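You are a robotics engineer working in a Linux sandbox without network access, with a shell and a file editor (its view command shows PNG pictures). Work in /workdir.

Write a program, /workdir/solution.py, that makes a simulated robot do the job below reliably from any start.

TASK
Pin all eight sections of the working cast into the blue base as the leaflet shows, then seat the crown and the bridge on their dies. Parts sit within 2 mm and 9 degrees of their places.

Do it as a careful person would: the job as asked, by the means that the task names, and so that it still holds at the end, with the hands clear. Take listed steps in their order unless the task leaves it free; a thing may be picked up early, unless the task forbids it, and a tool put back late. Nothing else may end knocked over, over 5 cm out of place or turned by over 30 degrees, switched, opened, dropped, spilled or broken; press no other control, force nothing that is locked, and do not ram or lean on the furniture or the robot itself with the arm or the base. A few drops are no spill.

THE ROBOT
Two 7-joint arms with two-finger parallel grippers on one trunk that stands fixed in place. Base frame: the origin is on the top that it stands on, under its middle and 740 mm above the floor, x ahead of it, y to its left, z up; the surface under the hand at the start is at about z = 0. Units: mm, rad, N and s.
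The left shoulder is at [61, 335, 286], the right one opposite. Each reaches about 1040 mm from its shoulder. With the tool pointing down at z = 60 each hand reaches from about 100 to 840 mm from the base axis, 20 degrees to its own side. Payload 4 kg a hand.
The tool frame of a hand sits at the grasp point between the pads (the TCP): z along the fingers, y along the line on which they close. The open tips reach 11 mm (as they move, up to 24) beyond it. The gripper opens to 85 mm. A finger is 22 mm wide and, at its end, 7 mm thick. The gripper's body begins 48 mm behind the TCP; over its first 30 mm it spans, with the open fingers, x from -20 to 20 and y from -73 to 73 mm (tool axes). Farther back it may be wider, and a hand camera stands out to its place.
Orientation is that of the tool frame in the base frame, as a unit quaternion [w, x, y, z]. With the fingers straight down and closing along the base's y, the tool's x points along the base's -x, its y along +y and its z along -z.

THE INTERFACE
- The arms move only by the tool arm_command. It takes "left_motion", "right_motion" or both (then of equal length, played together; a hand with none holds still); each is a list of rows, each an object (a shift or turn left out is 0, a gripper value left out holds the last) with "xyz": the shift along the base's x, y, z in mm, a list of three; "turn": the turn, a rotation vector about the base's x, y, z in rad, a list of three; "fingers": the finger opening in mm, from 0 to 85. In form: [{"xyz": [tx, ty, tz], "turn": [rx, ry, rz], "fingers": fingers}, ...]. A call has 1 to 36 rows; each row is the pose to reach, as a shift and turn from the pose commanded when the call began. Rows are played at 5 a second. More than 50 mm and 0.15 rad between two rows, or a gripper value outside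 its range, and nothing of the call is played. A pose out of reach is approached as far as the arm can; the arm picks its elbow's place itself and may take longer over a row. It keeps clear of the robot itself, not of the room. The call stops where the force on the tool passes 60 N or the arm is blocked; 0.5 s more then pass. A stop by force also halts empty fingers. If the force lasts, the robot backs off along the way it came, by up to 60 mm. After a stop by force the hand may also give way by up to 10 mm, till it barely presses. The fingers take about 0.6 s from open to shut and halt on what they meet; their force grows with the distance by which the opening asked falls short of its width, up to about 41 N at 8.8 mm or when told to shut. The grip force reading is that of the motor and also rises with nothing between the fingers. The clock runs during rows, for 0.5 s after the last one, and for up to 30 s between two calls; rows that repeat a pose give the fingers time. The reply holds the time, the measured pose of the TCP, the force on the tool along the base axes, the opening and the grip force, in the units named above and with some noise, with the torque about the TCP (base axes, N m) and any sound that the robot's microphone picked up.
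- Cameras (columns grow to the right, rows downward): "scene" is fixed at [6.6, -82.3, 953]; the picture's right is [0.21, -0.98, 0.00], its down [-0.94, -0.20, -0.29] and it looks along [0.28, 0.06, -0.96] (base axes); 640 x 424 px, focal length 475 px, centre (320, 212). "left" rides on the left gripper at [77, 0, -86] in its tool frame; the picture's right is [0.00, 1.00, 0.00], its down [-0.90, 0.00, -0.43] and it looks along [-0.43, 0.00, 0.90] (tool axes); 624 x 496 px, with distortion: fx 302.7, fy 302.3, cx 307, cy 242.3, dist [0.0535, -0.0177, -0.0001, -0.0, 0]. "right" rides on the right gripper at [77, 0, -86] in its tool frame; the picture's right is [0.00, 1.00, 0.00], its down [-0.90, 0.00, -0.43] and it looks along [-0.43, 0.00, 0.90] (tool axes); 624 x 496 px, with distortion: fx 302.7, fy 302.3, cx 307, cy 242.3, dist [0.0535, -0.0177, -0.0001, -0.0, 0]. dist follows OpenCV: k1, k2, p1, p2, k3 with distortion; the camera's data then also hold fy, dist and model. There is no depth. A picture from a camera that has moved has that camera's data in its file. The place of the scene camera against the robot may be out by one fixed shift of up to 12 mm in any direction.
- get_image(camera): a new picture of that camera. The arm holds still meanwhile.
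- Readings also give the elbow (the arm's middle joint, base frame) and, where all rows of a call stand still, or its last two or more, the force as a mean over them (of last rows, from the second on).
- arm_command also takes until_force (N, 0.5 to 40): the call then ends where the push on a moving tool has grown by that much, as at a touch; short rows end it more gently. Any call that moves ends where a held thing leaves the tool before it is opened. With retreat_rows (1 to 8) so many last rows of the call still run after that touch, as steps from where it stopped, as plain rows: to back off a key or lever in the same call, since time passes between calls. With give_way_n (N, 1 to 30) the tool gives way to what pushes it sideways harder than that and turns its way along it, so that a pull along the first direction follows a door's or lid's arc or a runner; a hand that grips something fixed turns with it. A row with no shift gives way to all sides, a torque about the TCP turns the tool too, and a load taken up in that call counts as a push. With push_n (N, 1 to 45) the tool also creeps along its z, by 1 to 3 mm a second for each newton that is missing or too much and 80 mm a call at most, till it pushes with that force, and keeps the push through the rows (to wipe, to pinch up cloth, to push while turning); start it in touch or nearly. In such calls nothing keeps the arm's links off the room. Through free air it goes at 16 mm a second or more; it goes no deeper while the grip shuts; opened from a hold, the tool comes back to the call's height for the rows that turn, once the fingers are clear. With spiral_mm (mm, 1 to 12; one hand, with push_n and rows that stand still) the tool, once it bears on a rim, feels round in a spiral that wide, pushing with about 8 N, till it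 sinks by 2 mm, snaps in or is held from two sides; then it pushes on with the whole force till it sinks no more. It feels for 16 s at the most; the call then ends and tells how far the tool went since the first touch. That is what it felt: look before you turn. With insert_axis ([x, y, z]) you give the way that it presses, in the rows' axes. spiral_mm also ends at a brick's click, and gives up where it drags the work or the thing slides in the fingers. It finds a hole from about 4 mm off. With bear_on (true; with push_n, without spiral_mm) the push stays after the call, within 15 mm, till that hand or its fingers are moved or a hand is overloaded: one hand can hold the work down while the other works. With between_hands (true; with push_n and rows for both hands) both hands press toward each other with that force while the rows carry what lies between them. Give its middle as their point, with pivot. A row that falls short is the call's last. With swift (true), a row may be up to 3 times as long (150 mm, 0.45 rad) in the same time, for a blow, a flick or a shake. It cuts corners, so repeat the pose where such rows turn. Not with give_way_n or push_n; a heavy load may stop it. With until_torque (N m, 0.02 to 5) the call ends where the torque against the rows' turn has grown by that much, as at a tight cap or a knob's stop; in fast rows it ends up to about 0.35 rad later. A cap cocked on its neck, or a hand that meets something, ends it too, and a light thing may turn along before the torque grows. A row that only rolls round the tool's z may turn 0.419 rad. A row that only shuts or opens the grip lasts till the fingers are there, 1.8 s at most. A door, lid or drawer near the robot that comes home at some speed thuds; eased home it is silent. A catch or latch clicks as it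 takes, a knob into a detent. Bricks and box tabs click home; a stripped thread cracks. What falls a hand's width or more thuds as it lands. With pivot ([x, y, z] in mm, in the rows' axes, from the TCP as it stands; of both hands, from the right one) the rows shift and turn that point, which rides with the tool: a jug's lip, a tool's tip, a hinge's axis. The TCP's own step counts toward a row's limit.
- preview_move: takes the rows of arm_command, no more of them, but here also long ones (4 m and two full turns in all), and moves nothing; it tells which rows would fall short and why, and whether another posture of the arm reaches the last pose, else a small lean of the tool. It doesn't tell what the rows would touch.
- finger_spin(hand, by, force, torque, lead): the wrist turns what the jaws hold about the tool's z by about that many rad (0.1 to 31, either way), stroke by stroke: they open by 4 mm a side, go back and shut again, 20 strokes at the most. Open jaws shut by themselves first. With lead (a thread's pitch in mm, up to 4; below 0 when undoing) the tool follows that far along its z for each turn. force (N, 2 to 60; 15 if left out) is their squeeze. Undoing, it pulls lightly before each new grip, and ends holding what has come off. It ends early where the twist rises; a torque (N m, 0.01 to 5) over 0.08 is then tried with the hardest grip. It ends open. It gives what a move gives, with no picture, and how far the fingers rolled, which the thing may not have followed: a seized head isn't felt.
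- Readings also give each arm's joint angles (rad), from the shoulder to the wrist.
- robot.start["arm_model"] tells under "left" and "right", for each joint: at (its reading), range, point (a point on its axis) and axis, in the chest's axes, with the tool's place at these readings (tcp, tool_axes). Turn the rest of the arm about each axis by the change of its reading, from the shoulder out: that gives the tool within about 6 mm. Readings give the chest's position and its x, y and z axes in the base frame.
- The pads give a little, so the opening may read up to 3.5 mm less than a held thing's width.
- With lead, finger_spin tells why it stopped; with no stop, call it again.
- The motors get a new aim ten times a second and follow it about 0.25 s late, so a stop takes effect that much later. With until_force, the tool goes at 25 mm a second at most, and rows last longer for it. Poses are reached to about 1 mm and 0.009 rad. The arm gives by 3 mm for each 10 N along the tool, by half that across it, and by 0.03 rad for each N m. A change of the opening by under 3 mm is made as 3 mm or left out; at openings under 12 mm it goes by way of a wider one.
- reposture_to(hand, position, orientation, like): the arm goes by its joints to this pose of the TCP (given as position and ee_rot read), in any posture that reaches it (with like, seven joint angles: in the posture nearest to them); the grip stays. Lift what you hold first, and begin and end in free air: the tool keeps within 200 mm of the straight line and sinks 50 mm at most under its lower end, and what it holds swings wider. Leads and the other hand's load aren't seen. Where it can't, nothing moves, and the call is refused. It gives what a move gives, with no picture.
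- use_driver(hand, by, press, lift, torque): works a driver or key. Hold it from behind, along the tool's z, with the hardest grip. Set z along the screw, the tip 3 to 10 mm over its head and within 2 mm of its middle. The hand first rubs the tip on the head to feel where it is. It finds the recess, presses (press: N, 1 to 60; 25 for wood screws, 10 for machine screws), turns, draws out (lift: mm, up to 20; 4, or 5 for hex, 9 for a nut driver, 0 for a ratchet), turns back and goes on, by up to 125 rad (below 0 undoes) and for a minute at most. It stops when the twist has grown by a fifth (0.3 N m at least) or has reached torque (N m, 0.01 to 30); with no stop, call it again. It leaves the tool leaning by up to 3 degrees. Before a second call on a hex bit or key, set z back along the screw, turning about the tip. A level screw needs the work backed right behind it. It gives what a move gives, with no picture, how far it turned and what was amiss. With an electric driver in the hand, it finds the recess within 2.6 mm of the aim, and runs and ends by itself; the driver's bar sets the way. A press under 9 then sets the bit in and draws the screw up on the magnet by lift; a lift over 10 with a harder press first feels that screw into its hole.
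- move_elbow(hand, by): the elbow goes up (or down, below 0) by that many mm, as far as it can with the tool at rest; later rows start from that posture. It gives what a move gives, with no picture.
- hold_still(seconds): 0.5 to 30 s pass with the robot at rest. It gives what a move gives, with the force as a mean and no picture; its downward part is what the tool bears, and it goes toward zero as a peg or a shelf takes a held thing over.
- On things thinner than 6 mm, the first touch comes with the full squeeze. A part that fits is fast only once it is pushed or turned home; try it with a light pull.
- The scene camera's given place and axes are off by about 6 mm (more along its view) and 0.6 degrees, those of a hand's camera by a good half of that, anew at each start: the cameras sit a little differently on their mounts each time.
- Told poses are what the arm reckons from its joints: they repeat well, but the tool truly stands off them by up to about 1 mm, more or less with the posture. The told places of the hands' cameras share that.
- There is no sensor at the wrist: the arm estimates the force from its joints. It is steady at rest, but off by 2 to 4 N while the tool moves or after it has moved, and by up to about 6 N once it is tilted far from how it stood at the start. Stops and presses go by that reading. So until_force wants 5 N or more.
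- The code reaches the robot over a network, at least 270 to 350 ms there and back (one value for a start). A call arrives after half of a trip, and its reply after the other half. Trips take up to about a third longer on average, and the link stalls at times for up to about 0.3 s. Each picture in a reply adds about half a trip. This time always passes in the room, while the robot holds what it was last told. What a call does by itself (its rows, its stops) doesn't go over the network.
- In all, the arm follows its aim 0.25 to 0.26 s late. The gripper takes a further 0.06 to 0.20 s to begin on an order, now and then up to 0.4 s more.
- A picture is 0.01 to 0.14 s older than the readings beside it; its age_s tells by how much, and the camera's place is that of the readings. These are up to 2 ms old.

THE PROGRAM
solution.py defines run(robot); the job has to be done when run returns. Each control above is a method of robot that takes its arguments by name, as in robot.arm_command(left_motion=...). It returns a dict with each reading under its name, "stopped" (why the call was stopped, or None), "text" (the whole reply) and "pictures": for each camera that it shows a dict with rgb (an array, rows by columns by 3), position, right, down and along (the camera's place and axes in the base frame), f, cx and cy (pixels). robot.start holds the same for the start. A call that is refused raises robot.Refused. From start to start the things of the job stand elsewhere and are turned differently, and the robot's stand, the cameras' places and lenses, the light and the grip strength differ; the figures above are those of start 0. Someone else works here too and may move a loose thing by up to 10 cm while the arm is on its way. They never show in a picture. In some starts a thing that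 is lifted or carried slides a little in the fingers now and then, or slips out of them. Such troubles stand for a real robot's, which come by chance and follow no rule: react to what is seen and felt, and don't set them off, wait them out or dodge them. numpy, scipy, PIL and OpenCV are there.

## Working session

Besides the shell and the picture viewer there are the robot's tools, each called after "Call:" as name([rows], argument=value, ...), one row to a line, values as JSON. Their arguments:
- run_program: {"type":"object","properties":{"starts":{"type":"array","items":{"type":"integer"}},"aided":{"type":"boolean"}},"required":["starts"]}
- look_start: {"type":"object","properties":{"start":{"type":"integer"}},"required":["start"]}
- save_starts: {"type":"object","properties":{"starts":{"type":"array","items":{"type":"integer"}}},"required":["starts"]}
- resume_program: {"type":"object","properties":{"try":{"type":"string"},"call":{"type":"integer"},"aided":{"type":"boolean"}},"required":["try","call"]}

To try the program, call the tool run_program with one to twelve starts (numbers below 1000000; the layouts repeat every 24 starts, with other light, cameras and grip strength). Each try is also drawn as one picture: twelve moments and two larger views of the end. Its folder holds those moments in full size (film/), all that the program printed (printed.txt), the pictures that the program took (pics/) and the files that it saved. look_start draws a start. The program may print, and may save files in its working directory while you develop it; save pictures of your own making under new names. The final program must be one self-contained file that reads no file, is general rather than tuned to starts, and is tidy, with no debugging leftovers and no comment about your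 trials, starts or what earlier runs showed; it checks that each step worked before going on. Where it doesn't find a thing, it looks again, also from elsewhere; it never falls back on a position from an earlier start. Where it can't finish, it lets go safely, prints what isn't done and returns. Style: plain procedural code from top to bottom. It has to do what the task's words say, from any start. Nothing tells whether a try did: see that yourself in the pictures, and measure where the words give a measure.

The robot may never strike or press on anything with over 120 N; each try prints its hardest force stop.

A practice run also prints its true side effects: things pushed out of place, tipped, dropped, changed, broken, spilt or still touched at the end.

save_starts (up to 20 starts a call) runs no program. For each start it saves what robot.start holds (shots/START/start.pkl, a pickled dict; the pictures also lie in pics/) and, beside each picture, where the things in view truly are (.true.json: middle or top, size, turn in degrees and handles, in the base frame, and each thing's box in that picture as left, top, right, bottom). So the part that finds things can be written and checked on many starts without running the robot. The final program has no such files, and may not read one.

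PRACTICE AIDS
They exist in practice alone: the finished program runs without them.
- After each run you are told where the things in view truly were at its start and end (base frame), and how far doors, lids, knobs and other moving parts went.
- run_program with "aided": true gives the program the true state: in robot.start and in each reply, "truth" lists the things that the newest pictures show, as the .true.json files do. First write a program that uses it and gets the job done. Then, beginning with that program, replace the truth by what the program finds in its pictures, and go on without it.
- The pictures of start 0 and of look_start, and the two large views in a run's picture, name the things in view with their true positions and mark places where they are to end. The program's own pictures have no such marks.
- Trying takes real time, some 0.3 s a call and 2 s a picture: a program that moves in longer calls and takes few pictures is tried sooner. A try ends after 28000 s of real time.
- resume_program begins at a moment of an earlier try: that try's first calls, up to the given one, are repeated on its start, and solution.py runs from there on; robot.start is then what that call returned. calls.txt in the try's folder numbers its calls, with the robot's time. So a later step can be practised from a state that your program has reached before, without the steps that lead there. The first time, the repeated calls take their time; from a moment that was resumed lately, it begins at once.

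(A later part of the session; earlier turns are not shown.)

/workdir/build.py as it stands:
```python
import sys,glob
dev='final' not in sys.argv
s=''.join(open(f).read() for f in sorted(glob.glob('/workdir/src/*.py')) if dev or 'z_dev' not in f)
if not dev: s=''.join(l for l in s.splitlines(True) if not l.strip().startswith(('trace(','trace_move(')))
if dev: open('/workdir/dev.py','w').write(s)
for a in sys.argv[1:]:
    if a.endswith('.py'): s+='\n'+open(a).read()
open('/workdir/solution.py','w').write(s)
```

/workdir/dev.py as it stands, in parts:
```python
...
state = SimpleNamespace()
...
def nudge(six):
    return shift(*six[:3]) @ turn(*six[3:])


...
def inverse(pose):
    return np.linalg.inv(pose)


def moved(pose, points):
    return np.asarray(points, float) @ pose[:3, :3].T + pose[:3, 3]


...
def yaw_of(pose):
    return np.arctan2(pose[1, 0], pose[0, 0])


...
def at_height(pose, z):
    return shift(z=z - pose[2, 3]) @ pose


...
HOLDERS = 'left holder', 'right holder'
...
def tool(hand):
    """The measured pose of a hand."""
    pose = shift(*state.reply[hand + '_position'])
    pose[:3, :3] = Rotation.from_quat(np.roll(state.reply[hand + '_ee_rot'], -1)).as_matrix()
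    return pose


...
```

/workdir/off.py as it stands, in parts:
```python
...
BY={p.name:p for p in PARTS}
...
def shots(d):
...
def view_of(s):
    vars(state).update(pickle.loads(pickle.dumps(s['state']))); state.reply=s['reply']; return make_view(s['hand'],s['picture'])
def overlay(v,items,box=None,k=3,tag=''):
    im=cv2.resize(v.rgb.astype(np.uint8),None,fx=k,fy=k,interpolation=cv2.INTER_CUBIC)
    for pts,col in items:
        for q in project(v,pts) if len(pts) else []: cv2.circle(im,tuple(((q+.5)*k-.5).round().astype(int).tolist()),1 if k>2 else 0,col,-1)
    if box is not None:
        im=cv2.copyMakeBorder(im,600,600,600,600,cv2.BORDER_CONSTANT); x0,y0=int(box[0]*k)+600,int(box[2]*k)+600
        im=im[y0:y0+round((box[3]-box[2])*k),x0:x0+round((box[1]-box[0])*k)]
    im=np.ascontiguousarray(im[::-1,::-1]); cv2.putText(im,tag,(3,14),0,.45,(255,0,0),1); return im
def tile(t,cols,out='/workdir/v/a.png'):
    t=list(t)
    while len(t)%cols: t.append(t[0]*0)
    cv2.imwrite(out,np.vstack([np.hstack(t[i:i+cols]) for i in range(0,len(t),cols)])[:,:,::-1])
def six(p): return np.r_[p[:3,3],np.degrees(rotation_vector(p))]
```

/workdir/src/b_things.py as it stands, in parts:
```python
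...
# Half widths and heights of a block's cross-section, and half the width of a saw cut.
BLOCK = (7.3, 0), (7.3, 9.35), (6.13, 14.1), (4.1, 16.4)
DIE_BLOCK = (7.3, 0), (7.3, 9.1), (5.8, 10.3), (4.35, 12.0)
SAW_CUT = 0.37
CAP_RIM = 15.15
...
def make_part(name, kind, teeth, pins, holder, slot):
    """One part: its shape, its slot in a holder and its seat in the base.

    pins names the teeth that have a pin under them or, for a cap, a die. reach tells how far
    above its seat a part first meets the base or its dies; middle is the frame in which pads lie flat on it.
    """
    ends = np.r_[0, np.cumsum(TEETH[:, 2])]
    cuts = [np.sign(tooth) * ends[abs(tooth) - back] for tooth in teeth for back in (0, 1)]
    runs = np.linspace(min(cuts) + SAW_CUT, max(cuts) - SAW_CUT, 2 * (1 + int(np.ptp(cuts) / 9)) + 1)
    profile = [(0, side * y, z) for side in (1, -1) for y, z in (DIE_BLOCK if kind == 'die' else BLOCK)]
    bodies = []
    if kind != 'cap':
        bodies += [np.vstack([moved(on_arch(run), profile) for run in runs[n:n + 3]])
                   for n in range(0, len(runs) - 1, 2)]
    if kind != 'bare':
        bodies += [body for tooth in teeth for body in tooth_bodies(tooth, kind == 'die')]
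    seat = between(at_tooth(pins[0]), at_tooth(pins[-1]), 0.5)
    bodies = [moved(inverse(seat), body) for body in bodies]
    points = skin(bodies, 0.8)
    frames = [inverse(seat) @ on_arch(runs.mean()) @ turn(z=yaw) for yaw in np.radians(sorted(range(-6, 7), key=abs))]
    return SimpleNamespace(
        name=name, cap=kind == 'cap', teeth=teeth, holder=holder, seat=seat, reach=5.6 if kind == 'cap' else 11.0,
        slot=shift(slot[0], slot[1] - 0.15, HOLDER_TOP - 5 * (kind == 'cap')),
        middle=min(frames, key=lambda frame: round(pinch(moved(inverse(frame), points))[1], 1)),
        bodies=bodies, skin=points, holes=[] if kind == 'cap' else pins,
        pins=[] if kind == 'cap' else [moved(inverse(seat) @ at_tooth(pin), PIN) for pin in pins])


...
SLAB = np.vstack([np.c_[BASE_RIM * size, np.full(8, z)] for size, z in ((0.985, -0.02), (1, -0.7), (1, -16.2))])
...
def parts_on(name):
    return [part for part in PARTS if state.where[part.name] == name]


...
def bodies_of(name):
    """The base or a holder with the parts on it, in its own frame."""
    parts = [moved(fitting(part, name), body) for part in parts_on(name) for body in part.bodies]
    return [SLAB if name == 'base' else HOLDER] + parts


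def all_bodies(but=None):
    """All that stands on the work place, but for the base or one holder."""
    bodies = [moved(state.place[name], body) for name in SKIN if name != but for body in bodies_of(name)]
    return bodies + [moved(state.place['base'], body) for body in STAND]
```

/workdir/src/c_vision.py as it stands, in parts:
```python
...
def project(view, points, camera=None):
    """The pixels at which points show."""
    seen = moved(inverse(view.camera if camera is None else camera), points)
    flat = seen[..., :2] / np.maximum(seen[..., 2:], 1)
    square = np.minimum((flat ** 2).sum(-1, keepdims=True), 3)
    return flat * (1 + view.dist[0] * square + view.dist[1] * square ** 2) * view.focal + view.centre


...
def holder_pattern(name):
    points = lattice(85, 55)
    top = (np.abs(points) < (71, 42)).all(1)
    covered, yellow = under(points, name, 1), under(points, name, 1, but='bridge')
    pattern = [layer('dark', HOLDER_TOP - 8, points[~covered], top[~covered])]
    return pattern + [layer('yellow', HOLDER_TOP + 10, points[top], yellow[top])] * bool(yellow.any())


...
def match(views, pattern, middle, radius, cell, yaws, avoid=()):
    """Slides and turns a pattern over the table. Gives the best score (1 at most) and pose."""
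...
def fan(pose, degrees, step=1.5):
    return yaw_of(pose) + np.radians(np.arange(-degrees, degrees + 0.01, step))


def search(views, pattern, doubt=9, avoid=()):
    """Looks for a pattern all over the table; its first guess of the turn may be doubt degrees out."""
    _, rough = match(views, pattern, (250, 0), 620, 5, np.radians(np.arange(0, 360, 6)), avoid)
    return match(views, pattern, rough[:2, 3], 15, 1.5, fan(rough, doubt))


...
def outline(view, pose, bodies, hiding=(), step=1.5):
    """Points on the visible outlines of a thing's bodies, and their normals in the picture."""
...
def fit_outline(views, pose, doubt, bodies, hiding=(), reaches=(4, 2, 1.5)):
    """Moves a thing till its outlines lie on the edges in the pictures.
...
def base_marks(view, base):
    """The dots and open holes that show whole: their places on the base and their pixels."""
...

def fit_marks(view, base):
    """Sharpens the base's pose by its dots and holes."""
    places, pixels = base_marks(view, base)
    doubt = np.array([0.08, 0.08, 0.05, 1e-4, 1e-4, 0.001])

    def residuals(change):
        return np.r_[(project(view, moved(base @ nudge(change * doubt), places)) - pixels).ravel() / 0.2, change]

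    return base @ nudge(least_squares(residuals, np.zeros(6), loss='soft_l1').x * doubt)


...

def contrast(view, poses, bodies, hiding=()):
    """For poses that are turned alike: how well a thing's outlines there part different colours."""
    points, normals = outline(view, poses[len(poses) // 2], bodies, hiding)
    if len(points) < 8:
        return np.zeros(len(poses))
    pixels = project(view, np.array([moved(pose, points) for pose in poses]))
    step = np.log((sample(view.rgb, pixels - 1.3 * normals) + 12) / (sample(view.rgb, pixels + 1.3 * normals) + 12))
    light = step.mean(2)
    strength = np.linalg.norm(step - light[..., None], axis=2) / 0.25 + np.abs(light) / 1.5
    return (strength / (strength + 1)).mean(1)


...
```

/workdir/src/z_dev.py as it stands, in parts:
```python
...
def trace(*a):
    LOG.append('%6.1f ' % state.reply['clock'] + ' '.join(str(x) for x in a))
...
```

View /workdir/v/a.png

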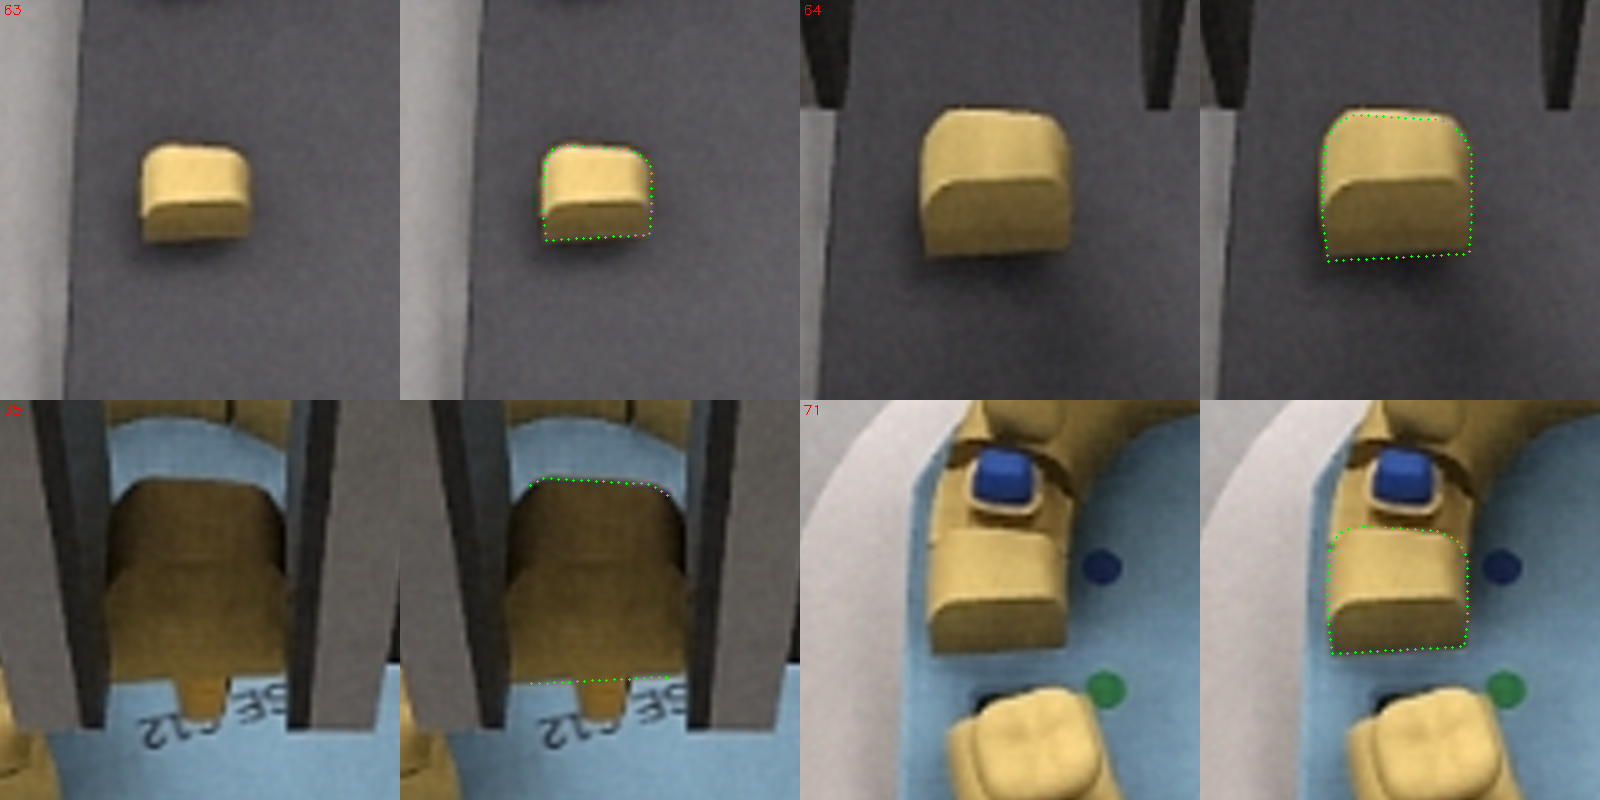

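```bash
cd /workdir && python - <<'E'
p='src/b_things.py'; s=open(p).read()
s=s.replace('''BLOCK = (7.3, 0), (7.3, 9.35), (6.13, 14.1), (4.1, 16.4)
DIE_BLOCK = (7.3, 0), (7.3, 9.1), (5.8, 10.3), (4.35, 12.0)
''','''BLOCKS = {'teeth': ((7.3, 0), (7.3, 9.35), (6.13, 14.1), (4.1, 16.4)),
          'bare': ((7.3, 0), (7.3, 9.35), (6.13, 13.0), (4.1, 14.9)),
          'die': ((7.3, 0), (7.3, 9.1), (5.8, 10.3), (4.35, 12.0))}
''')
s=s.replace('''    profile = [(0, side * y, z) for side in (1, -1) for y, z in (DIE_BLOCK if kind == 'die' else BLOCK)]
    bodies = []
    if kind != 'cap':
''','''    bodies = []
    if kind != 'cap':
        profile = [(0, side * y, z) for side in (1, -1) for y, z in BLOCKS[kind]]
''')
open(p,'w').write(s)
E
python build.py; cat > t17.py <<'E'
from off import *
A=shots('022_start24'); T=[]
for i,s in enumerate(A):
    if s['by'] in('show_held','insert','check_seat') and (i<20 or i>38):
        v=view_of(s); b=A[14]['state']['place']['base']; state.place['base']=b
        part=BY[s['part']]; hid=[moved(v.tool@s['held'],x) for x in part.bodies] if s['held'] is not None else []
        pl,px=base_marks(v,b)
        doubt=np.array([1,1,.1,1e-4,1e-4,.005])
        m=least_squares(lambda c:np.r_[(project(v,moved(b@nudge(c*doubt),pl))-px).ravel()/.2,c],np.zeros(6),loss='soft_l1').x*doubt
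        sl,sh=fit_outline([v],b,doubt,[SLAB],all_bodies()[1:]+hid,(3,2,1.5))
        pp,ph=fit_outline([v],b,doubt,bodies_of('base')[1:],[moved(b,SLAB)]+hid,(3,2,1.5)) if parts_on('base') else (b,0)
        f=lambda p:six(inverse(b)@p)[[0,1,5]]
        print(i,s['hand'][0],s['by'][:6],s['part'][:8],len(pl),'marks',f(b@nudge(m)),'slab',f(sl),round(sh,2),'parts',f(pp),round(ph,2))
        if i in(16,17):
            c=project(v,b[:3,3]); T.append(overlay(v,[(moved(b,outline(v,b,[SLAB],hid)[0]),(255,0,0))],(c[0]-130,c[0]+130,c[1]-130,c[1]+130),3))
tile(T,2)
E
python t17.py
```

```text
16 l show_h two-mola 1 marks [-0.21 -0.06  0.  ] slab [0. 0. 0.] 0.0 parts [0. 0. 0.] 0
17 l insert two-mola 4 marks [-0.13  0.08 -0.07] slab [0. 0. 0.] 0.0 parts [0. 0. 0.] 0
40 l show_h two-mola 1 marks [-0.26 -0.07  0.  ] slab [0. 0. 0.] 0.0 parts [0. 0. 0.] 0
41 l insert two-mola 4 marks [-0.32 -0.27 -0.13] slab [0. 0. 0.] 0.0 parts [0. 0. 0.] 0
42 l check_ two-mola 8 marks [-0.21  0.12  0.03] slab [0. 0. 0.] 0.0 parts [0. 0. 0.] 0
45 l show_h single m 1 marks [0.27 0.23 0.01] slab [0. 0. 0.] 0.0 parts [0. 0. 0.] 0.0
46 l insert single m 11 marks [ 0.24 -0.06  0.  ] slab [0. 0. 0.] 0.0 parts [ 0.29  0.24 -0.01] 0.75
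47 l check_ single m 10 marks [ 0.24 -0.08  0.02] slab [0. 0. 0.] 0.0 parts [0.25 0.14 0.02] 0.81
50 l show_h three-to 0 marks [0. 0. 0.] slab [0. 0. 0.] 0.0 parts [0. 0. 0.] 0.0
51 l insert three-to 8 marks [ 0.18  0.03 -0.01] slab [0. 0. 0.] 0.0 parts [ 0.48  0.25 -0.02] 0.64
52 l check_ three-to 7 marks [ 0.06 -0.1   0.05] slab [0. 0. 0.] 0.0 parts [0.09 0.04 0.06] 0.65
55 r show_h incisor  0 marks [0. 0. 0.] slab [0. 0. 0.] 0.0 parts [-0.06  0.53  0.15] 0.83
56 r insert incisor  0 marks [0. 0. 0.] slab [0. 0. 0.] 0.0 parts [-0.04 -0.03  0.14] 0.81
57 r check_ incisor  2 marks [0.12 0.68 0.06] slab [0. 0. 0.] 0.0 parts [-0.16  0.48  0.31] 0.79
60 r show_h blue die 0 marks [0. 0. 0.] slab [0. 0. 0.] 0.0 parts [-0.    0.25  0.14] 0.72
61 r insert blue die 1 marks [-0.09 -0.09  0.  ] slab [0. 0. 0.] 0.0 parts [ 0.11 -0.08  0.31] 0.65
62 r check_ blue die 2 marks [-0.18  0.08  0.54] slab [0. 0. 0.] 0.0 parts [ 0.   -0.11  0.47] 0.66
65 l show_h toothles 0 marks [0. 0. 0.] slab [0. 0. 0.] 0.0 parts [-0.24  0.13  0.05] 0.7
66 l insert toothles 2 marks [-0.03 -0.    0.14] slab [0. 0. 0.] 0.0 parts [-0.2   0.12 -0.04] 0.71
67 l show_h toothles 0 marks [0. 0. 0.] slab [0. 0. 0.] 0.0 parts [-0.31 -0.   -0.06] 0.74
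68 l insert toothles 1 marks [-0.19 -0.15  0.  ] slab [0. 0. 0.] 0.0 parts [-0.11 -0.04 -0.09] 0.71
69 l show_h toothles 0 marks [0. 0. 0.] slab [0. 0. 0.] 0.0 parts [-0.2  -0.19 -0.04] 0.7
70 l insert toothles 1 marks [-0.38 -0.01  0.  ] slab [0. 0. 0.] 0.0 parts [-0.28  0.2  -0.06] 0.68
71 l check_ toothles 1 marks [-0.29  0.17 -0.  ] slab [0. 0. 0.] 0.0 parts [-0.21  0.21  0.04] 0.62
74 r show_h green di 0 marks [0. 0. 0.] slab [0. 0. 0.] 0.0 parts [ 0.31 -0.12  0.14] 0.85
75 r insert green di 1 marks [ 0.36 -0.15 -0.  ] slab [0. 0. 0.] 0.0 parts [ 0.5  -0.24  0.31] 0.61
76 r check_ green di 0 marks [0. 0. 0.] slab [0. 0. 0.] 0.0 parts [ 0.38 -0.08  0.39] 0.61
79 r show_h red die 0 marks [0. 0. 0.] slab [0. 0. 0.] 0.0 parts [0.38 0.34 0.25] 0.68
80 r insert red die 0 marks [0. 0. 0.] slab [0. 0. 0.] 0.0 parts [-0.03  0.4   0.31] 0.67
81 r check_ red die 0 marks [0. 0. 0.] slab [0. 0. 0.] 0.0 parts [0.13 0.27 0.33] 0.6
84 r show_h bridge 0 marks [0. 0. 0.] slab [0. 0. 0.] 0.0 parts [-0.04 -0.1   0.09] 0.96
85 r insert bridge 1 marks [0.53 0.13 0.  ] slab [0. 0. 0.] 0.0 parts [ 0.31 -0.09  0.37] 0.64
86 r check_ bridge 1 marks [0.28 0.01 0.  ] slab [0. 0. 0.] 0.0 parts [ 0.17 -0.16  0.36] 0.57
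89 r show_h crown 0 marks [0. 0. 0.] slab [0. 0. 0.] 0.0 parts [-0.21  0.64  0.15] 0.6
90 r insert crown 0 marks [0. 0. 0.] slab [0. 0. 0.] 0.0 parts [0.43 0.47 0.43] 0.56
91 r check_ crown 0 marks [0. 0. 0.] slab [0. 0. 0.] 0.0 parts [-0.05  0.31  0.41] 0.54
```

View /workdir/v/a.png

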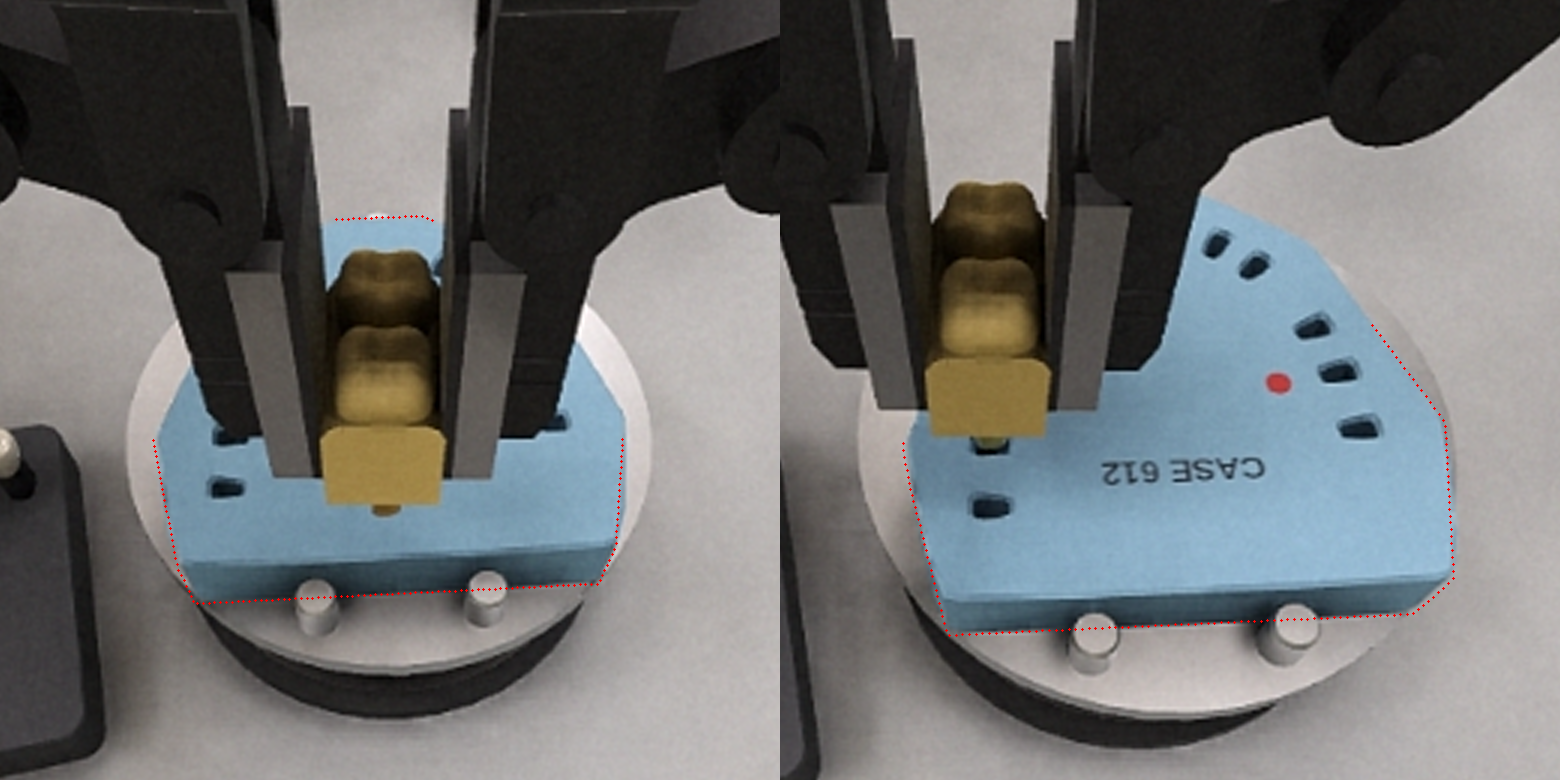

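```bash
cd /workdir && python - <<'E'
p='src/c_vision.py'; s=open(p).read()
a=s.index('def fit_marks('); b=s.index('def contrast(')
s=s[:a]+'''def refit_base(view, hiding):
    """Sharpens the base's pose by the parts on it, its dots and its holes.

    The base is clamped fast, but the arm's own error changes a little with its posture.
    """
    last = base = state.place['base']
    if parts_on('base'):
        base = fit_outline([view], base, (0.5, 0.5, 1e-3, 1e-5, 1e-5, 0.004), bodies_of('base')[1:],
                           [moved(base, SLAB)] + hiding, (2.5, 1.5))[0]
    places, pixels = base_marks(view, base)
    doubt = np.array([0.15, 0.15, 0, 0, 0, 0.002])

    def residuals(change):
        return np.r_[(project(view, moved(base @ nudge(change * doubt), places)) - pixels).ravel() / 0.3, change]

    state.place['base'] = base @ nudge(least_squares(residuals, np.zeros(6), loss='soft_l1').x * doubt)
    trace('base', (inverse(last) @ state.place['base'])[:2, 3], round(np.degrees(yaw_of(state.place['base']) - yaw_of(last)), 2), len(places))


def locate(view, name, hiding=()):
    """Measures where the base or a holder stands; a holder may have been moved. Tells whether it showed."""
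    if name == 'base':
        refit_base(view, list(hiding))
        return True
    last, pattern = state.place[name], holder_pattern(name)
    others = [state.place[other] for other in HOLDERS if other != name]
    _, rough = match([view], pattern, last[:2, 3], 130, 4, fan(last, 45, 5), others)
    _, rough = match([view], pattern, rough[:2, 3], 9, 1, fan(rough, 6))
    doubt = (2, 2, 0.5, 1e-4, 1e-4, 0.02)
    fits = [fit_outline([view], pose, doubt, bodies_of(name), all_bodies(but=name) + list(hiding), (5, 2.5, 1.5))
            for pose in (last, at_height(rough, last[2, 3]))]
    pose, share = fits[1] if fits[1][1] > fits[0][1] + 0.05 else fits[0]
    trace('locate', name, (inverse(last) @ pose)[:3, 3], round(np.degrees(yaw_of(pose) - yaw_of(last)), 2), round(fits[0][1], 2), round(fits[1][1], 2))
    if share > 0.45:
        state.place[name] = pose
    return share > 0.45


'''+s[b:]
open(p,'w').write(s)
E
python build.py
cat > summ.py <<'E'
import sys,glob,re
for d in sorted(glob.glob('/workdir/runs/'+sys.argv[1]+'*'),key=lambda d:int(d.split('start')[1])):
    try: L=open(d+'/log.txt').read().split('\n')
    except Exception as e: print(d,e); continue
    out=[]
    for l in L:
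        w=l[7:]
        if w.startswith('====='): out.append(' |'+w[6:10]+':')
        elif w.startswith('plan'): out.append(w.split()[2][0])
        elif w.startswith('LEFT'): out.append(' '+re.search(r'\) (\S+)',w).group(1))
        elif w.startswith('felt'): out.append(' felt'+w[5:])
        elif w.startswith('held'):
            n=[float(x) for x in re.findall(r'-?\d+\.\d*',w)]
            if max(abs(n[0]),abs(n[2]))>1.0 or abs(n[4])>2: out.append(f' H({n[0]:.1f},{n[2]:.1f},{n[4]:.0f}°)')
        elif w.startswith('locate'):
            n=[float(x) for x in re.findall(r'-?\d+\.\d*',w)]
            if max(n[-2:])<0.55 or max(abs(n[0]),abs(n[1]))>8: out.append(f' LOC({n[0]:.0f},{n[1]:.0f};{max(n[-2:])})')
        elif w.startswith('sitting'):
            n=[float(x) for x in re.findall(r'-?\d+\.\d*',w)]
            if n[0]<0.45 or n[0]<max(n[1:])+0.03: out.append(f' SIT({n[0]},{max(n[1:])})')
        elif w.startswith('    mv'):
            if 'left the tool' in w: out.append(' SLIP')
            elif 'limit' in w or 'blocked' in w: out.append(' FORCE')
            if 'heard' in w: out.append(' HEARD')
        elif re.match('[A-Z]{4}|refused',w) or 'Error' in l: out.append(' <'+(w if 'Error' not in l else l)[:50]+'>')
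    print(d.split('_')[-1][5:],''.join(out),L[-2].split()[0],L[-2].split()[-1])
E
python summ.py 022
```

```text
24  |two-:l LOC(-1,-0;0.52) LOC(0,-1;0.42) LOC(1,-1;0.37) LOC(0,-1;0.47) LOC(1,-1;0.4) LOC(1,-1;0.35) LOC(-0,1;0.52) LOC(0,-1;0.47) LOC(-0,-1;0.4) LOC(-0,-1;0.39) LOC(-0,-1;0.48) LOC(0,-1;0.44) LOC(0,-1;0.35) LOC(-0,-1;0.47) LOC(0,-1;0.43) LOC(0,-1;0.42) LOC(-0,-1;0.51) LOC(1,-1;0.4) LOC(1,-1;0.37) LOC(-0,-1;0.46) LOC(0,-1;0.47) 0.6 |sing:l 1.1 |thre:l LOC(0,0;0.51) 0.3 |inci:r 1.1 |blue:r -0.5 |toot:l H(-0.1,-0.3,-6°) felt1.0 10.9 10.6 4.3 |gree:r 6.4 |red :r 4.6 |brid:r 1.1 SIT(0.43,0.36) |crow:r 0.8 734.6 52
```

Call:
run_program(starts=[25,26,28,29,30,31,32,34,35,36,37,39], aided=true)

```text
start 25: the program ran to its end; ended at 679 s after 313 calls; force stops 0; side effects: none; picture: runs/023_start25/film.png
truly, at the start (base frame, mm): green-tipped die middle [185.0, 392.0, 23.0], turned -54.0 degrees; incisor section middle [213.0, 348.0, 26.0], turned -54.0 degrees; single molar section middle [246.0, 308.0, 24.0], turned -54.0 degrees; blue-tipped die middle [237.0, 403.0, 23.0], turned -54.0 degrees; metal crown middle [272.0, 354.0, 32.0], turned -54.0 degrees; zirconia bridge middle [105.0, 54.0, 32.0], turned -96.0 degrees; three-tooth section middle [94.0, -49.0, 26.0], turned -96.0 degrees; red-tipped die middle [150.0, 28.0, 23.0], turned -96.0 degrees; two-molar section middle [144.0, -32.0, 24.0], turned -96.0 degrees; leaflet middle [495.0, 172.0, 133.0], turned -94.0 degrees; die hardener bottle middle [562.0, -140.0, 55.0], turned -96.0 degrees; die holder middle [123.0, 1.0, 17.0], turned -96.0 degrees; die holder middle [235.0, 365.0, 17.0], turned -54.0 degrees; dowel pins box middle [542.0, -270.0, 25.0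], turned -87.0 degrees
truly, at the end (base frame, mm): green-tipped die middle [252.0, 170.0, 67.0], turned -10.0 degrees; incisor section middle [221.0, 196.0, 70.0], turned -83.0 degrees; single molar section middle [263.0, 231.0, 68.0], turned -177.0 degrees; blue-tipped die middle [234.0, 176.0, 67.0], turned -28.0 degrees; metal crown middle [251.0, 230.0, 82.0], turned -170.0 degrees; zirconia bridge middle [246.0, 184.0, 68.0], turned 70.0 degrees; toothless section middle [99.0, 3.0, 20.0], turned -96.0 degrees; three-tooth section middle [234.0, 224.0, 70.0], turned -150.0 degrees; red-tipped die middle [252.0, 230.0, 67.0], turned -170.0 degrees; two-molar section middle [269.0, 169.0, 68.0], turned -3.0 degrees; die holder middle [235.0, 365.0, 17.0], turned -54.0 degrees; leaflet middle [495.0, 172.0, 133.0], turned -94.0 degrees; die holder middle [123.0, 1.0, 17.0], turned -96.0 degrees
not done ['toothless section', 'bridge']

start 26: the program did not end by itself; ended at 532 s after 278 calls; force stops 0; side effects: none; picture: runs/023_start26/film.png
truly, at the start (base frame, mm): green-tipped die middle [140.0, -73.0, 23.0], turned -115.0 degrees; incisor section middle [115.0, -119.0, 26.0], turned -115.0 degrees; single molar section middle [95.0, -167.0, 24.0], turned -115.0 degrees; blue-tipped die middle [174.0, -114.0, 23.0], turned -115.0 degrees; metal crown middle [148.0, -168.0, 32.0], turned -115.0 degrees; zirconia bridge middle [194.0, -345.0, 32.0], turned -91.0 degrees; toothless section middle [192.0, -396.0, 20.0], turned -91.0 degrees; three-tooth section middle [191.0, -448.0, 26.0], turned -91.0 degrees; red-tipped die middle [241.0, -367.0, 23.0], turned -91.0 degrees; two-molar section middle [240.0,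 -427.0, 24.0], turned -91.0 degrees; die hardener bottle middle [562.0, -540.0, 55.0], turned -96.0 degrees; leaflet middle [435.0, -204.0, 133.0], turned -80.0 degrees; dowel pins box middle [542.0, -670.0, 25.0], turned -87.0 degrees; die holder middle [217.0, -396.0, 17.0], turned -91.0 degrees
truly, at the end (base frame, mm): green-tipped die middle [251.0, -230.0, 67.0], turned -10.0 degrees; incisor section middle [221.0, -204.0, 70.0], turned -82.0 degrees; single molar section middle [263.0, -169.0, 68.0], turned -176.0 degrees; blue-tipped die middle [234.0, -224.0, 67.0], turned -28.0 degrees; metal crown middle [252.0, -170.0, 82.0], turned -171.0 degrees; zirconia bridge middle [194.0, -345.0, 32.0], turned -91.0 degrees; toothless section middle [242.0, -228.0, 64.0], turned -19.0 degrees; three-tooth section middle [234.0, -177.0, 70.0], turned -150.0 degrees; red-tipped die middle [252.0, -170.0, 67.0], turned -170.0 degrees; two-molar section middle [269.0, -232.0, 68.0], turned -3.0 degrees; leaflet middle [435.0, -204.0, 133.0], turned -80.0 degrees; die holder middle [139.0, -130.0, 17.0], turned -116.0 degrees; die holder middle [217.0, -396.0, 17.0], turned -91.0 degrees; dowel pins box middle [542.0, -670.0, 25.0], turned -87.0 degrees
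not done ['bridge']

start 28: the program ran to its end; ended at 829 s after 369 calls; force stops 0; side effects: none; picture: runs/023_start28/film.png
truly, at the start (base frame, mm): green-tipped die middle [37.0, -123.0, 23.0], turned -41.0 degrees; incisor section middle [75.0, -160.0, 26.0], turned -41.0 degrees; single molar section middle [116.0, -192.0, 24.0], turned -41.0 degrees; blue-tipped die middle [85.0, -102.0, 23.0], turned -41.0 degrees; metal crown middle [131.0, -141.0, 32.0], turned -41.0 degrees; zirconia bridge middle [280.0, -409.0, 32.0], turned -10.0 degrees; toothless section middle [330.0, -418.0, 20.0], turned -10.0 degrees; three-tooth section middle [382.0, -427.0, 26.0], turned -10.0 degrees; red-tipped die middle [309.0, -365.0, 23.0], turned -10.0 degrees; two-molar section middle [368.0, -376.0, 24.0], turned -10.0 degrees; leaflet middle [383.0, -87.0, 133.0], turned -58.0 degrees; die holder middle [335.0, -394.0, 17.0], turned -10.0 degrees; die hardener bottle middle [708.0, -197.0, 55.0], turned -51.0 degrees
truly, at the end (base frame, mm): green-tipped die middle [270.0, -197.0, 67.0], turned 36.0 degrees; incisor section middle [230.0, -200.0, 70.0], turned -37.0 degrees; single molar section middle [234.0, -145.0, 68.0], turned -133.0 degrees; blue-tipped die middle [253.0, -205.0, 67.0], turned 17.0 degrees; metal crown middle [131.0, -142.0, 32.0], turned -41.0 degrees; zirconia bridge middle [262.0, -201.0, 82.0], turned 24.0 degrees; toothless section middle [261.0, -202.0, 64.0], turned 26.0 degrees; three-tooth section middle [220.0, -172.0, 70.0], turned -105.0 degrees; red-tipped die middle [228.0, -155.0, 67.0], turned -126.0 degrees; two-molar section middle [143.0, -231.0, 8.0], turned -171.0 degrees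; die holder middle [92.0, -140.0, 17.0], turned -41.0 degrees; leaflet middle [383.0, -87.0, 133.0], turned -58.0 degrees; die holder middle [335.0, -394.0, 17.0], turned -10.0 degrees
not done ['two-molar section', 'crown']

start 29: the program ran to its end; ended at 678 s after 316 calls; force stops 0; side effects: none; picture: runs/023_start29/film.png
truly, at the start (base frame, mm): green-tipped die middle [14.0, -131.0, 23.0], turned -42.0 degrees; incisor section middle [51.0, -168.0, 26.0], turned -42.0 degrees; single molar section middle [91.0, -200.0, 24.0], turned -42.0 degrees; zirconia bridge middle [199.0, -327.0, 32.0], turned -40.0 degrees; toothless section middle [238.0, -360.0, 20.0], turned -40.0 degrees; three-tooth section middle [278.0, -394.0, 26.0], turned -40.0 degrees; red-tipped die middle [246.0, -304.0, 23.0], turned -40.0 degrees; two-molar section middle [292.0, -343.0, 24.0], turned -40.0 degrees; leaflet middle [332.0, 23.0, 133.0], turned -38.0 degrees; die hardener bottle middle [708.0, -197.0, 55.0], turned -51.0 degrees; die holder middle [254.0, -342.0, 17.0], turned -40.0 degrees
truly, at the end (base frame, mm): green-tipped die middle [270.0, -197.0, 67.0], turned 35.0 degrees; incisor section middle [230.0, -200.0, 70.0], turned -38.0 degrees; single molar section middle [235.0, -146.0, 68.0], turned -131.0 degrees; blue-tipped die middle [253.0, -205.0, 67.0], turned 16.0 degrees; metal crown middle [337.0, -127.0, 4.0], turned 48.0 degrees; zirconia bridge middle [262.0, -201.0, 82.0], turned 25.0 degrees; toothless section middle [261.0, -202.0, 64.0], turned 27.0 degrees; three-tooth section middle [220.0, -172.0, 70.0], turned -105.0 degrees; red-tipped die middle [227.0, -155.0, 67.0], turned -125.0 degrees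; two-molar section middle [283.0, -186.0, 68.0], turned 42.0 degrees; leaflet middle [332.0, 23.0, 133.0], turned -38.0 degrees; die holder middle [68.0, -147.0, 17.0], turned -42.0 degrees; die holder middle [253.0, -342.0, 17.0], turned -40.0 degrees
not done ['crown']

start 30: the program ran to its end; ended at 816 s after 409 calls; force stops 0; side effects: none; picture: runs/023_start30/film.png
truly, at the start (base frame, mm): green-tipped die middle [199.0, 170.0, 23.0], turned -101.0 degrees; incisor section middle [186.0, 120.0, 26.0], turned -101.0 degrees; single molar section middle [179.0, 68.0, 24.0], turned -101.0 degrees; blue-tipped die middle [242.0, 140.0, 23.0], turned -101.0 degrees; zirconia bridge middle [91.0, -121.0, 32.0], turned -89.0 degrees; three-tooth section middle [92.0, -224.0, 26.0], turned -89.0 degrees; red-tipped die middle [139.0, -141.0, 23.0], turned -89.0 degrees; two-molar section middle [140.0, -201.0, 24.0], turned -89.0 degrees; leaflet middle [461.0, -128.0, 133.0], turned -99.0 degrees; die hardener bottle middle [562.0, -440.0, 55.0], turned -96.0 degrees; die holder middle [213.0, 115.0, 17.0], turned -101.0 degrees; dowel pins box middle [542.0, -570.0, 25.0], turned -87.0 degrees
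truly, at the end (base frame, mm): green-tipped die middle [252.0, -130.0, 67.0], turned -10.0 degrees; incisor section middle [221.0, -104.0, 70.0], turned -83.0 degrees; single molar section middle [263.0, -69.0, 68.0], turned -176.0 degrees; blue-tipped die middle [234.0, -124.0, 67.0], turned -29.0 degrees; metal crown middle [252.0, -71.0, 82.0], turned -171.0 degrees; zirconia bridge middle [244.0, -127.0, 82.0], turned -21.0 degrees; toothless section middle [242.0, -128.0, 64.0], turned -19.0 degrees; three-tooth section middle [234.0, -77.0, 70.0], turned -150.0 degrees; red-tipped die middle [252.0, -70.0, 67.0], turned -170.0 degrees; two-molar section middle [269.0, -132.0, 68.0], turned -3.0 degrees; leaflet middle [461.0, -128.0, 133.0], turned -99.0 degrees; die holder middle [115.0, -170.0, 17.0], turned -87.0 degrees; die holder middle [213.0, 115.0, 17.0], turned -101.0 degrees
not done []

start 31: the program ran to its end; ended at 752 s after 334 calls; force stops 0; side effects: none; picture: runs/023_start31/film.png
truly, at the start (base frame, mm): green-tipped die middle [75.0, -53.0, 23.0], turned -77.0 degrees; incisor section middle [84.0, -104.0, 26.0], turned -77.0 degrees; single molar section middle [98.0, -154.0, 24.0], turned -77.0 degrees; blue-tipped die middle [127.0, -64.0, 23.0], turned -77.0 degrees; zirconia bridge middle [352.0, -330.0, 32.0], turned -31.0 degrees; toothless section middle [396.0, -357.0, 20.0], turned -31.0 degrees; three-tooth section middle [441.0, -384.0, 26.0], turned -31.0 degrees; red-tipped die middle [395.0, -300.0, 23.0], turned -31.0 degrees; two-molar section middle [446.0, -331.0, 24.0], turned -31.0 degrees; leaflet middle [388.0, -32.0, 133.0], turned -45.0 degrees; die holder middle [408.0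, -336.0, 17.0], turned -31.0 degrees; die hardener bottle middle [708.0, -197.0, 55.0], turned -51.0 degrees
truly, at the end (base frame, mm): green-tipped die middle [270.0, -197.0, 67.0], turned 35.0 degrees; incisor section middle [230.0, -200.0, 70.0], turned -38.0 degrees; single molar section middle [235.0, -145.0, 68.0], turned -131.0 degrees; blue-tipped die middle [253.0, -205.0, 67.0], turned 17.0 degrees; metal crown middle [227.0, -155.0, 82.0], turned -126.0 degrees; zirconia bridge middle [262.0, -201.0, 82.0], turned 24.0 degrees; toothless section middle [261.0, -202.0, 64.0], turned 26.0 degrees; three-tooth section middle [219.0, -172.0, 70.0], turned -105.0 degrees; red-tipped die middle [227.0, -155.0, 67.0], turned -126.0 degrees; two-molar section middle [283.0, -186.0, 68.0], turned 42.0 degrees; leaflet middle [388.0, -32.0, 133.0], turned -45.0 degrees; die holder middle [110.0, -98.0, 17.0], turned -77.0 degrees; die holder middle [408.0, -336.0, 17.0], turned -31.0 degrees
not done []

start 32: the program did not end by itself; ended at 533 s after 282 calls; force stops 0; side effects: none; picture: runs/023_start32/film.png
truly, at the start (base frame, mm): green-tipped die middle [164.0, -23.0, 23.0], turned -73.0 degrees; incisor section middle [176.0, -73.0, 26.0], turned -73.0 degrees; single molar section middle [194.0, -122.0, 24.0], turned -73.0 degrees; blue-tipped die middle [216.0, -30.0, 23.0], turned -73.0 degrees; metal crown middle [234.0, -87.0, 32.0], turned -73.0 degrees; zirconia bridge middle [262.0, -308.0, 32.0], turned -114.0 degrees; toothless section middle [241.0, -355.0, 20.0], turned -114.0 degrees; three-tooth section middle [219.0, -402.0, 26.0], turned -114.0 degrees; red-tipped die middle [297.0, -347.0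, 23.0], turned -114.0 degrees; two-molar section middle [272.0, -401.0, 24.0], turned -114.0 degrees; die hardener bottle middle [562.0, -540.0, 55.0], turned -96.0 degrees; dowel pins box middle [542.0, -670.0, 25.0], turned -87.0 degrees; leaflet middle [466.0, -237.0, 133.0], turned -87.0 degrees; die holder middle [263.0, -364.0, 17.0], turned -114.0 degrees; die holder middle [202.0, -65.0, 17.0], turned -73.0 degrees
truly, at the end (base frame, mm): green-tipped die middle [251.0, -230.0, 67.0], turned -9.0 degrees; incisor section middle [221.0, -204.0, 70.0], turned -83.0 degrees; single molar section middle [263.0, -169.0, 68.0], turned -176.0 degrees; blue-tipped die middle [234.0, -224.0, 67.0], turned -28.0 degrees; metal crown middle [251.0, -170.0, 82.0], turned -171.0 degrees; zirconia bridge middle [262.0, -308.0, 32.0], turned -116.0 degrees; toothless section middle [242.0, -228.0, 64.0], turned -19.0 degrees; three-tooth section middle [234.0, -176.0, 70.0], turned -150.0 degrees; red-tipped die middle [251.0, -170.0, 67.0], turned -170.0 degrees; two-molar section middle [269.0, -231.0, 68.0], turned -4.0 degrees; die holder middle [202.0, -65.0, 17.0], turned -73.0 degrees; leaflet middle [466.0, -237.0, 133.0], turned -87.0 degrees; die holder middle [263.0, -364.0, 17.0], turned -114.0 degrees; dowel pins box middle [542.0, -670.0, 25.0], turned -87.0 degrees
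not done ['bridge']

start 34: the program ran to its end; ended at 669 s after 318 calls; force stops 0; side effects: none; picture: runs/023_start34/film.png
truly, at the start (base frame, mm): green-tipped die middle [208.0, 14.0, 23.0], turned -71.0 degrees; incisor section middle [222.0, -36.0, 26.0], turned -71.0 degrees; single molar section middle [242.0, -84.0, 24.0], turned -71.0 degrees; blue-tipped die middle [260.0, 9.0, 23.0], turned -71.0 degrees; metal crown middle [280.0, -47.0, 32.0], turned -71.0 degrees; zirconia bridge middle [207.0, -392.0, 32.0], turned -68.0 degrees; toothless section middle [226.0, -439.0, 20.0], turned -68.0 degrees; three-tooth section middle [246.0, -487.0, 26.0], turned -68.0 degrees; red-tipped die middle [259.0, -393.0, 23.0], turned -68.0 degrees; two-molar section middle [282.0, -448.0, 24.0], turned -68.0 degrees; leaflet middle [460.0, -234.0, 133.0], turned -97.0 degrees; die holder middle [248.0, -430.0, 17.0], turned -68.0 degrees; die hardener bottle middle [562.0, -540.0, 55.0], turned -96.0 degrees; die holder middle [248.0, -27.0, 17.0], turned -71.0 degrees; dowel pins box middle [542.0, -670.0, 25.0], turned -87.0 degrees
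truly, at the end (base frame, mm): green-tipped die middle [251.0, -230.0, 67.0], turned -10.0 degrees; incisor section middle [221.0, -204.0, 70.0], turned -83.0 degrees; single molar section middle [263.0, -169.0, 68.0], turned -176.0 degrees; blue-tipped die middle [234.0, -224.0, 67.0], turned -29.0 degrees; metal crown middle [251.0, -170.0, 82.0], turned -171.0 degrees; zirconia bridge middle [243.0, -227.0, 82.0], turned -19.0 degrees; toothless section middle [242.0, -228.0, 64.0], turned -19.0 degrees; three-tooth section middle [234.0, -177.0, 70.0], turned -150.0 degrees; red-tipped die middle [251.0, -170.0, 67.0], turned -170.0 degrees; two-molar section middle [269.0, -232.0, 68.0], turned -4.0 degrees; leaflet middle [460.0, -234.0, 133.0], turned -97.0 degrees; die holder middle [248.0, -27.0, 17.0], turned -71.0 degrees; die holder middle [249.0, -430.0, 17.0], turned -68.0 degrees; dowel pins box middle [542.0, -670.0, 25.0], turned -87.0 degrees
not done []

start 35: the program ran to its end; ended at 766 s after 324 calls; force stops 0; side effects: none; picture: runs/023_start35/film.png
truly, at the start (base frame, mm): green-tipped die middle [66.0, -105.0, 23.0], turned -12.0 degrees; incisor section middle [117.0, -119.0, 26.0], turned -12.0 degrees; single molar section middle [168.0, -127.0, 24.0], turned -12.0 degrees; blue-tipped die middle [97.0, -63.0, 23.0], turned -12.0 degrees; metal crown middle [156.0, -75.0, 32.0], turned -12.0 degrees; zirconia bridge middle [215.0, -420.0, 32.0], turned -11.0 degrees; toothless section middle [265.0, -430.0, 20.0], turned -11.0 degrees; three-tooth section middle [317.0, -440.0, 26.0], turned -11.0 degrees; red-tipped die middle [245.0, -377.0, 23.0], turned -11.0 degrees; two-molar section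 middle [304.0, -389.0, 24.0], turned -11.0 degrees; leaflet middle [379.0, -29.0, 133.0], turned -47.0 degrees; die holder middle [270.0, -406.0, 17.0], turned -11.0 degrees; die hardener bottle middle [708.0, -197.0, 55.0], turned -51.0 degrees
truly, at the end (base frame, mm): green-tipped die middle [270.0, -197.0, 67.0], turned 35.0 degrees; incisor section middle [230.0, -200.0, 70.0], turned -38.0 degrees; single molar section middle [235.0, -146.0, 68.0], turned -131.0 degrees; blue-tipped die middle [253.0, -205.0, 67.0], turned 17.0 degrees; metal crown middle [156.0, -75.0, 32.0], turned -11.0 degrees; zirconia bridge middle [262.0, -201.0, 82.0], turned 25.0 degrees; toothless section middle [261.0, -202.0, 64.0], turned 26.0 degrees; three-tooth section middle [220.0, -172.0, 70.0], turned -105.0 degrees; red-tipped die middle [227.0, -155.0, 67.0], turned -125.0 degrees; two-molar section middle [283.0, -186.0, 68.0], turned 41.0 degrees; die holder middle [122.0, -92.0, 17.0], turned -12.0 degrees; leaflet middle [379.0, -29.0, 133.0], turned -47.0 degrees; die holder middle [270.0, -406.0, 17.0], turned -12.0 degrees
not done ['crown']

start 36: the program ran to its end; ended at 571 s after 289 calls; force stops 0; side effects: none; picture: runs/023_start36/film.png
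truly, at the start (base frame, mm): green-tipped die middle [129.0, -9.0, 23.0], turned -69.0 degrees; incisor section middle [145.0, -59.0, 26.0], turned -69.0 degrees; single molar section middle [167.0, -106.0, 24.0], turned -69.0 degrees; blue-tipped die middle [182.0, -12.0, 23.0], turned -69.0 degrees; metal crown middle [204.0, -68.0, 32.0], turned -69.0 degrees; zirconia bridge middle [223.0, -327.0, 32.0], turned -9.0 degrees; toothless section middle [273.0, -336.0, 20.0], turned -9.0 degrees; three-tooth section middle [325.0, -344.0, 26.0], turned -9.0 degrees; red-tipped die middle [252.0, -283.0, 23.0], turned -9.0 degrees; two-molar section middle [311.0, -293.0, 24.0], turned -9.0 degrees; leaflet middle [422.0, -30.0, 133.0], turned -43.0 degrees; die holder middle [277.0, -312.0, 17.0], turned -9.0 degrees
truly, at the end (base frame, mm): green-tipped die middle [270.0, -197.0, 67.0], turned 35.0 degrees; incisor section middle [230.0, -200.0, 70.0], turned -38.0 degrees; single molar section middle [235.0, -145.0, 68.0], turned -132.0 degrees; blue-tipped die middle [253.0, -205.0, 67.0], turned 17.0 degrees; metal crown middle [227.0, -155.0, 82.0], turned -125.0 degrees; zirconia bridge middle [262.0, -201.0, 82.0], turned 25.0 degrees; toothless section middle [261.0, -202.0, 64.0], turned 27.0 degrees; three-tooth section middle [220.0, -171.0, 70.0], turned -105.0 degrees; red-tipped die middle [227.0, -155.0, 67.0], turned -125.0 degrees; two-molar section middle [283.0, -186.0, 68.0], turned 41.0 degrees; die holder middle [170.0, -49.0, 17.0], turned -69.0 degrees; leaflet middle [422.0, -30.0, 133.0], turned -43.0 degrees; die holder middle [277.0, -312.0, 17.0], turned -10.0 degrees
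not done []

start 37: the program ran to its end; ended at 638 s after 291 calls; force stops 0; side effects: none; picture: runs/023_start37/film.png
truly, at the start (base frame, mm): green-tipped die middle [242.0, 13.0, 23.0], turned -117.0 degrees; incisor section middle [215.0, -32.0, 26.0], turned -117.0 degrees; single molar section middle [194.0, -79.0, 24.0], turned -117.0 degrees; blue-tipped die middle [274.0, -28.0, 23.0], turned -117.0 degrees; zirconia bridge middle [219.0, -362.0, 32.0], turned -89.0 degrees; toothless section middle [220.0, -413.0, 20.0], turned -89.0 degrees; red-tipped die middle [268.0, -383.0, 23.0], turned -89.0 degrees; die hardener bottle middle [562.0, -540.0, 55.0], turned -96.0 degrees; dowel pins box middle [542.0, -670.0, 25.0], turned -87.0 degrees; leaflet middle [467.0, -238.0, 133.0], turned -93.0 degrees; die holder middle [244.0, -413.0, 17.0], turned -89.0 degrees; die holder middle [240.0, -44.0, 17.0], turned -117.0 degrees
truly, at the end (base frame, mm): green-tipped die middle [251.0, -230.0, 67.0], turned -10.0 degrees; incisor section middle [221.0, -204.0, 70.0], turned -83.0 degrees; single molar section middle [263.0, -169.0, 68.0], turned -177.0 degrees; blue-tipped die middle [234.0, -224.0, 67.0], turned -29.0 degrees; metal crown middle [289.0, -92.0, 4.0], turned 114.0 degrees; zirconia bridge middle [243.0, -227.0, 82.0], turned -21.0 degrees; toothless section middle [242.0, -228.0, 64.0], turned -18.0 degrees; three-tooth section middle [221.0, -466.0, 26.0], turned -89.0 degrees; red-tipped die middle [252.0, -170.0, 67.0], turned -171.0 degrees; two-molar section middle [269.0, -232.0, 68.0], turned -3.0 degrees; die holder middle [239.0, -44.0, 17.0], turned -117.0 degrees; leaflet middle [467.0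, -238.0, 133.0], turned -93.0 degrees; die holder middle [244.0, -413.0, 17.0], turned -89.0 degrees; dowel pins box middle [542.0, -670.0, 25.0], turned -87.0 degrees
not done ['three-tooth section', 'crown']

start 39: the program ran to its end; ended at 848 s after 375 calls; force stops 0; side effects: none; picture: runs/023_start39/film.png
truly, at the start (base frame, mm): green-tipped die middle [131.0, -39.0, 23.0], turned -100.0 degrees; incisor section middle [119.0, -90.0, 26.0], turned -100.0 degrees; single molar section middle [113.0, -142.0, 24.0], turned -100.0 degrees; blue-tipped die middle [174.0, -69.0, 23.0], turned -100.0 degrees; metal crown middle [164.0, -129.0, 32.0], turned -100.0 degrees; zirconia bridge middle [289.0, -341.0, 32.0], turned -96.0 degrees; toothless section middle [284.0, -392.0, 20.0], turned -96.0 degrees; three-tooth section middle [279.0, -444.0, 26.0], turned -96.0 degrees; red-tipped die middle [335.0, -367.0, 23.0], turned -96.0 degrees; two-molar section middle [329.0, -427.0, 24.0], turned -96.0 degrees; die hardener bottle middle [562.0, -540.0, 55.0], turned -96.0 degrees; dowel pins box middle [542.0, -670.0, 25.0], turned -87.0 degrees; leaflet middle [490.0, -189.0, 133.0], turned -93.0 degrees; die holder middle [308.0, -395.0, 17.0], turned -96.0 degrees
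truly, at the end (base frame, mm): green-tipped die middle [251.0, -230.0, 67.0], turned -10.0 degrees; incisor section middle [221.0, -204.0, 70.0], turned -83.0 degrees; single molar section middle [263.0, -169.0, 68.0], turned -178.0 degrees; blue-tipped die middle [234.0, -224.0, 67.0], turned -28.0 degrees; metal crown middle [251.0, -170.0, 82.0], turned -171.0 degrees; zirconia bridge middle [243.0, -227.0, 82.0], turned -20.0 degrees; toothless section middle [242.0, -228.0, 64.0], turned -20.0 degrees; three-tooth section middle [234.0, -177.0, 70.0], turned -150.0 degrees; red-tipped die middle [251.0, -170.0, 67.0], turned -171.0 degrees; two-molar section middle [269.0, -232.0, 68.0], turned -3.0 degrees; die holder middle [146.0, -95.0, 17.0], turned -100.0 degrees; leaflet middle [490.0, -189.0, 133.0], turned -93.0 degrees; die holder middle [308.0, -395.0, 17.0], turned -96.0 degrees; dowel pins box middle [542.0, -670.0, 25.0], turned -87.0 degrees
not done ['two-molar section']
```

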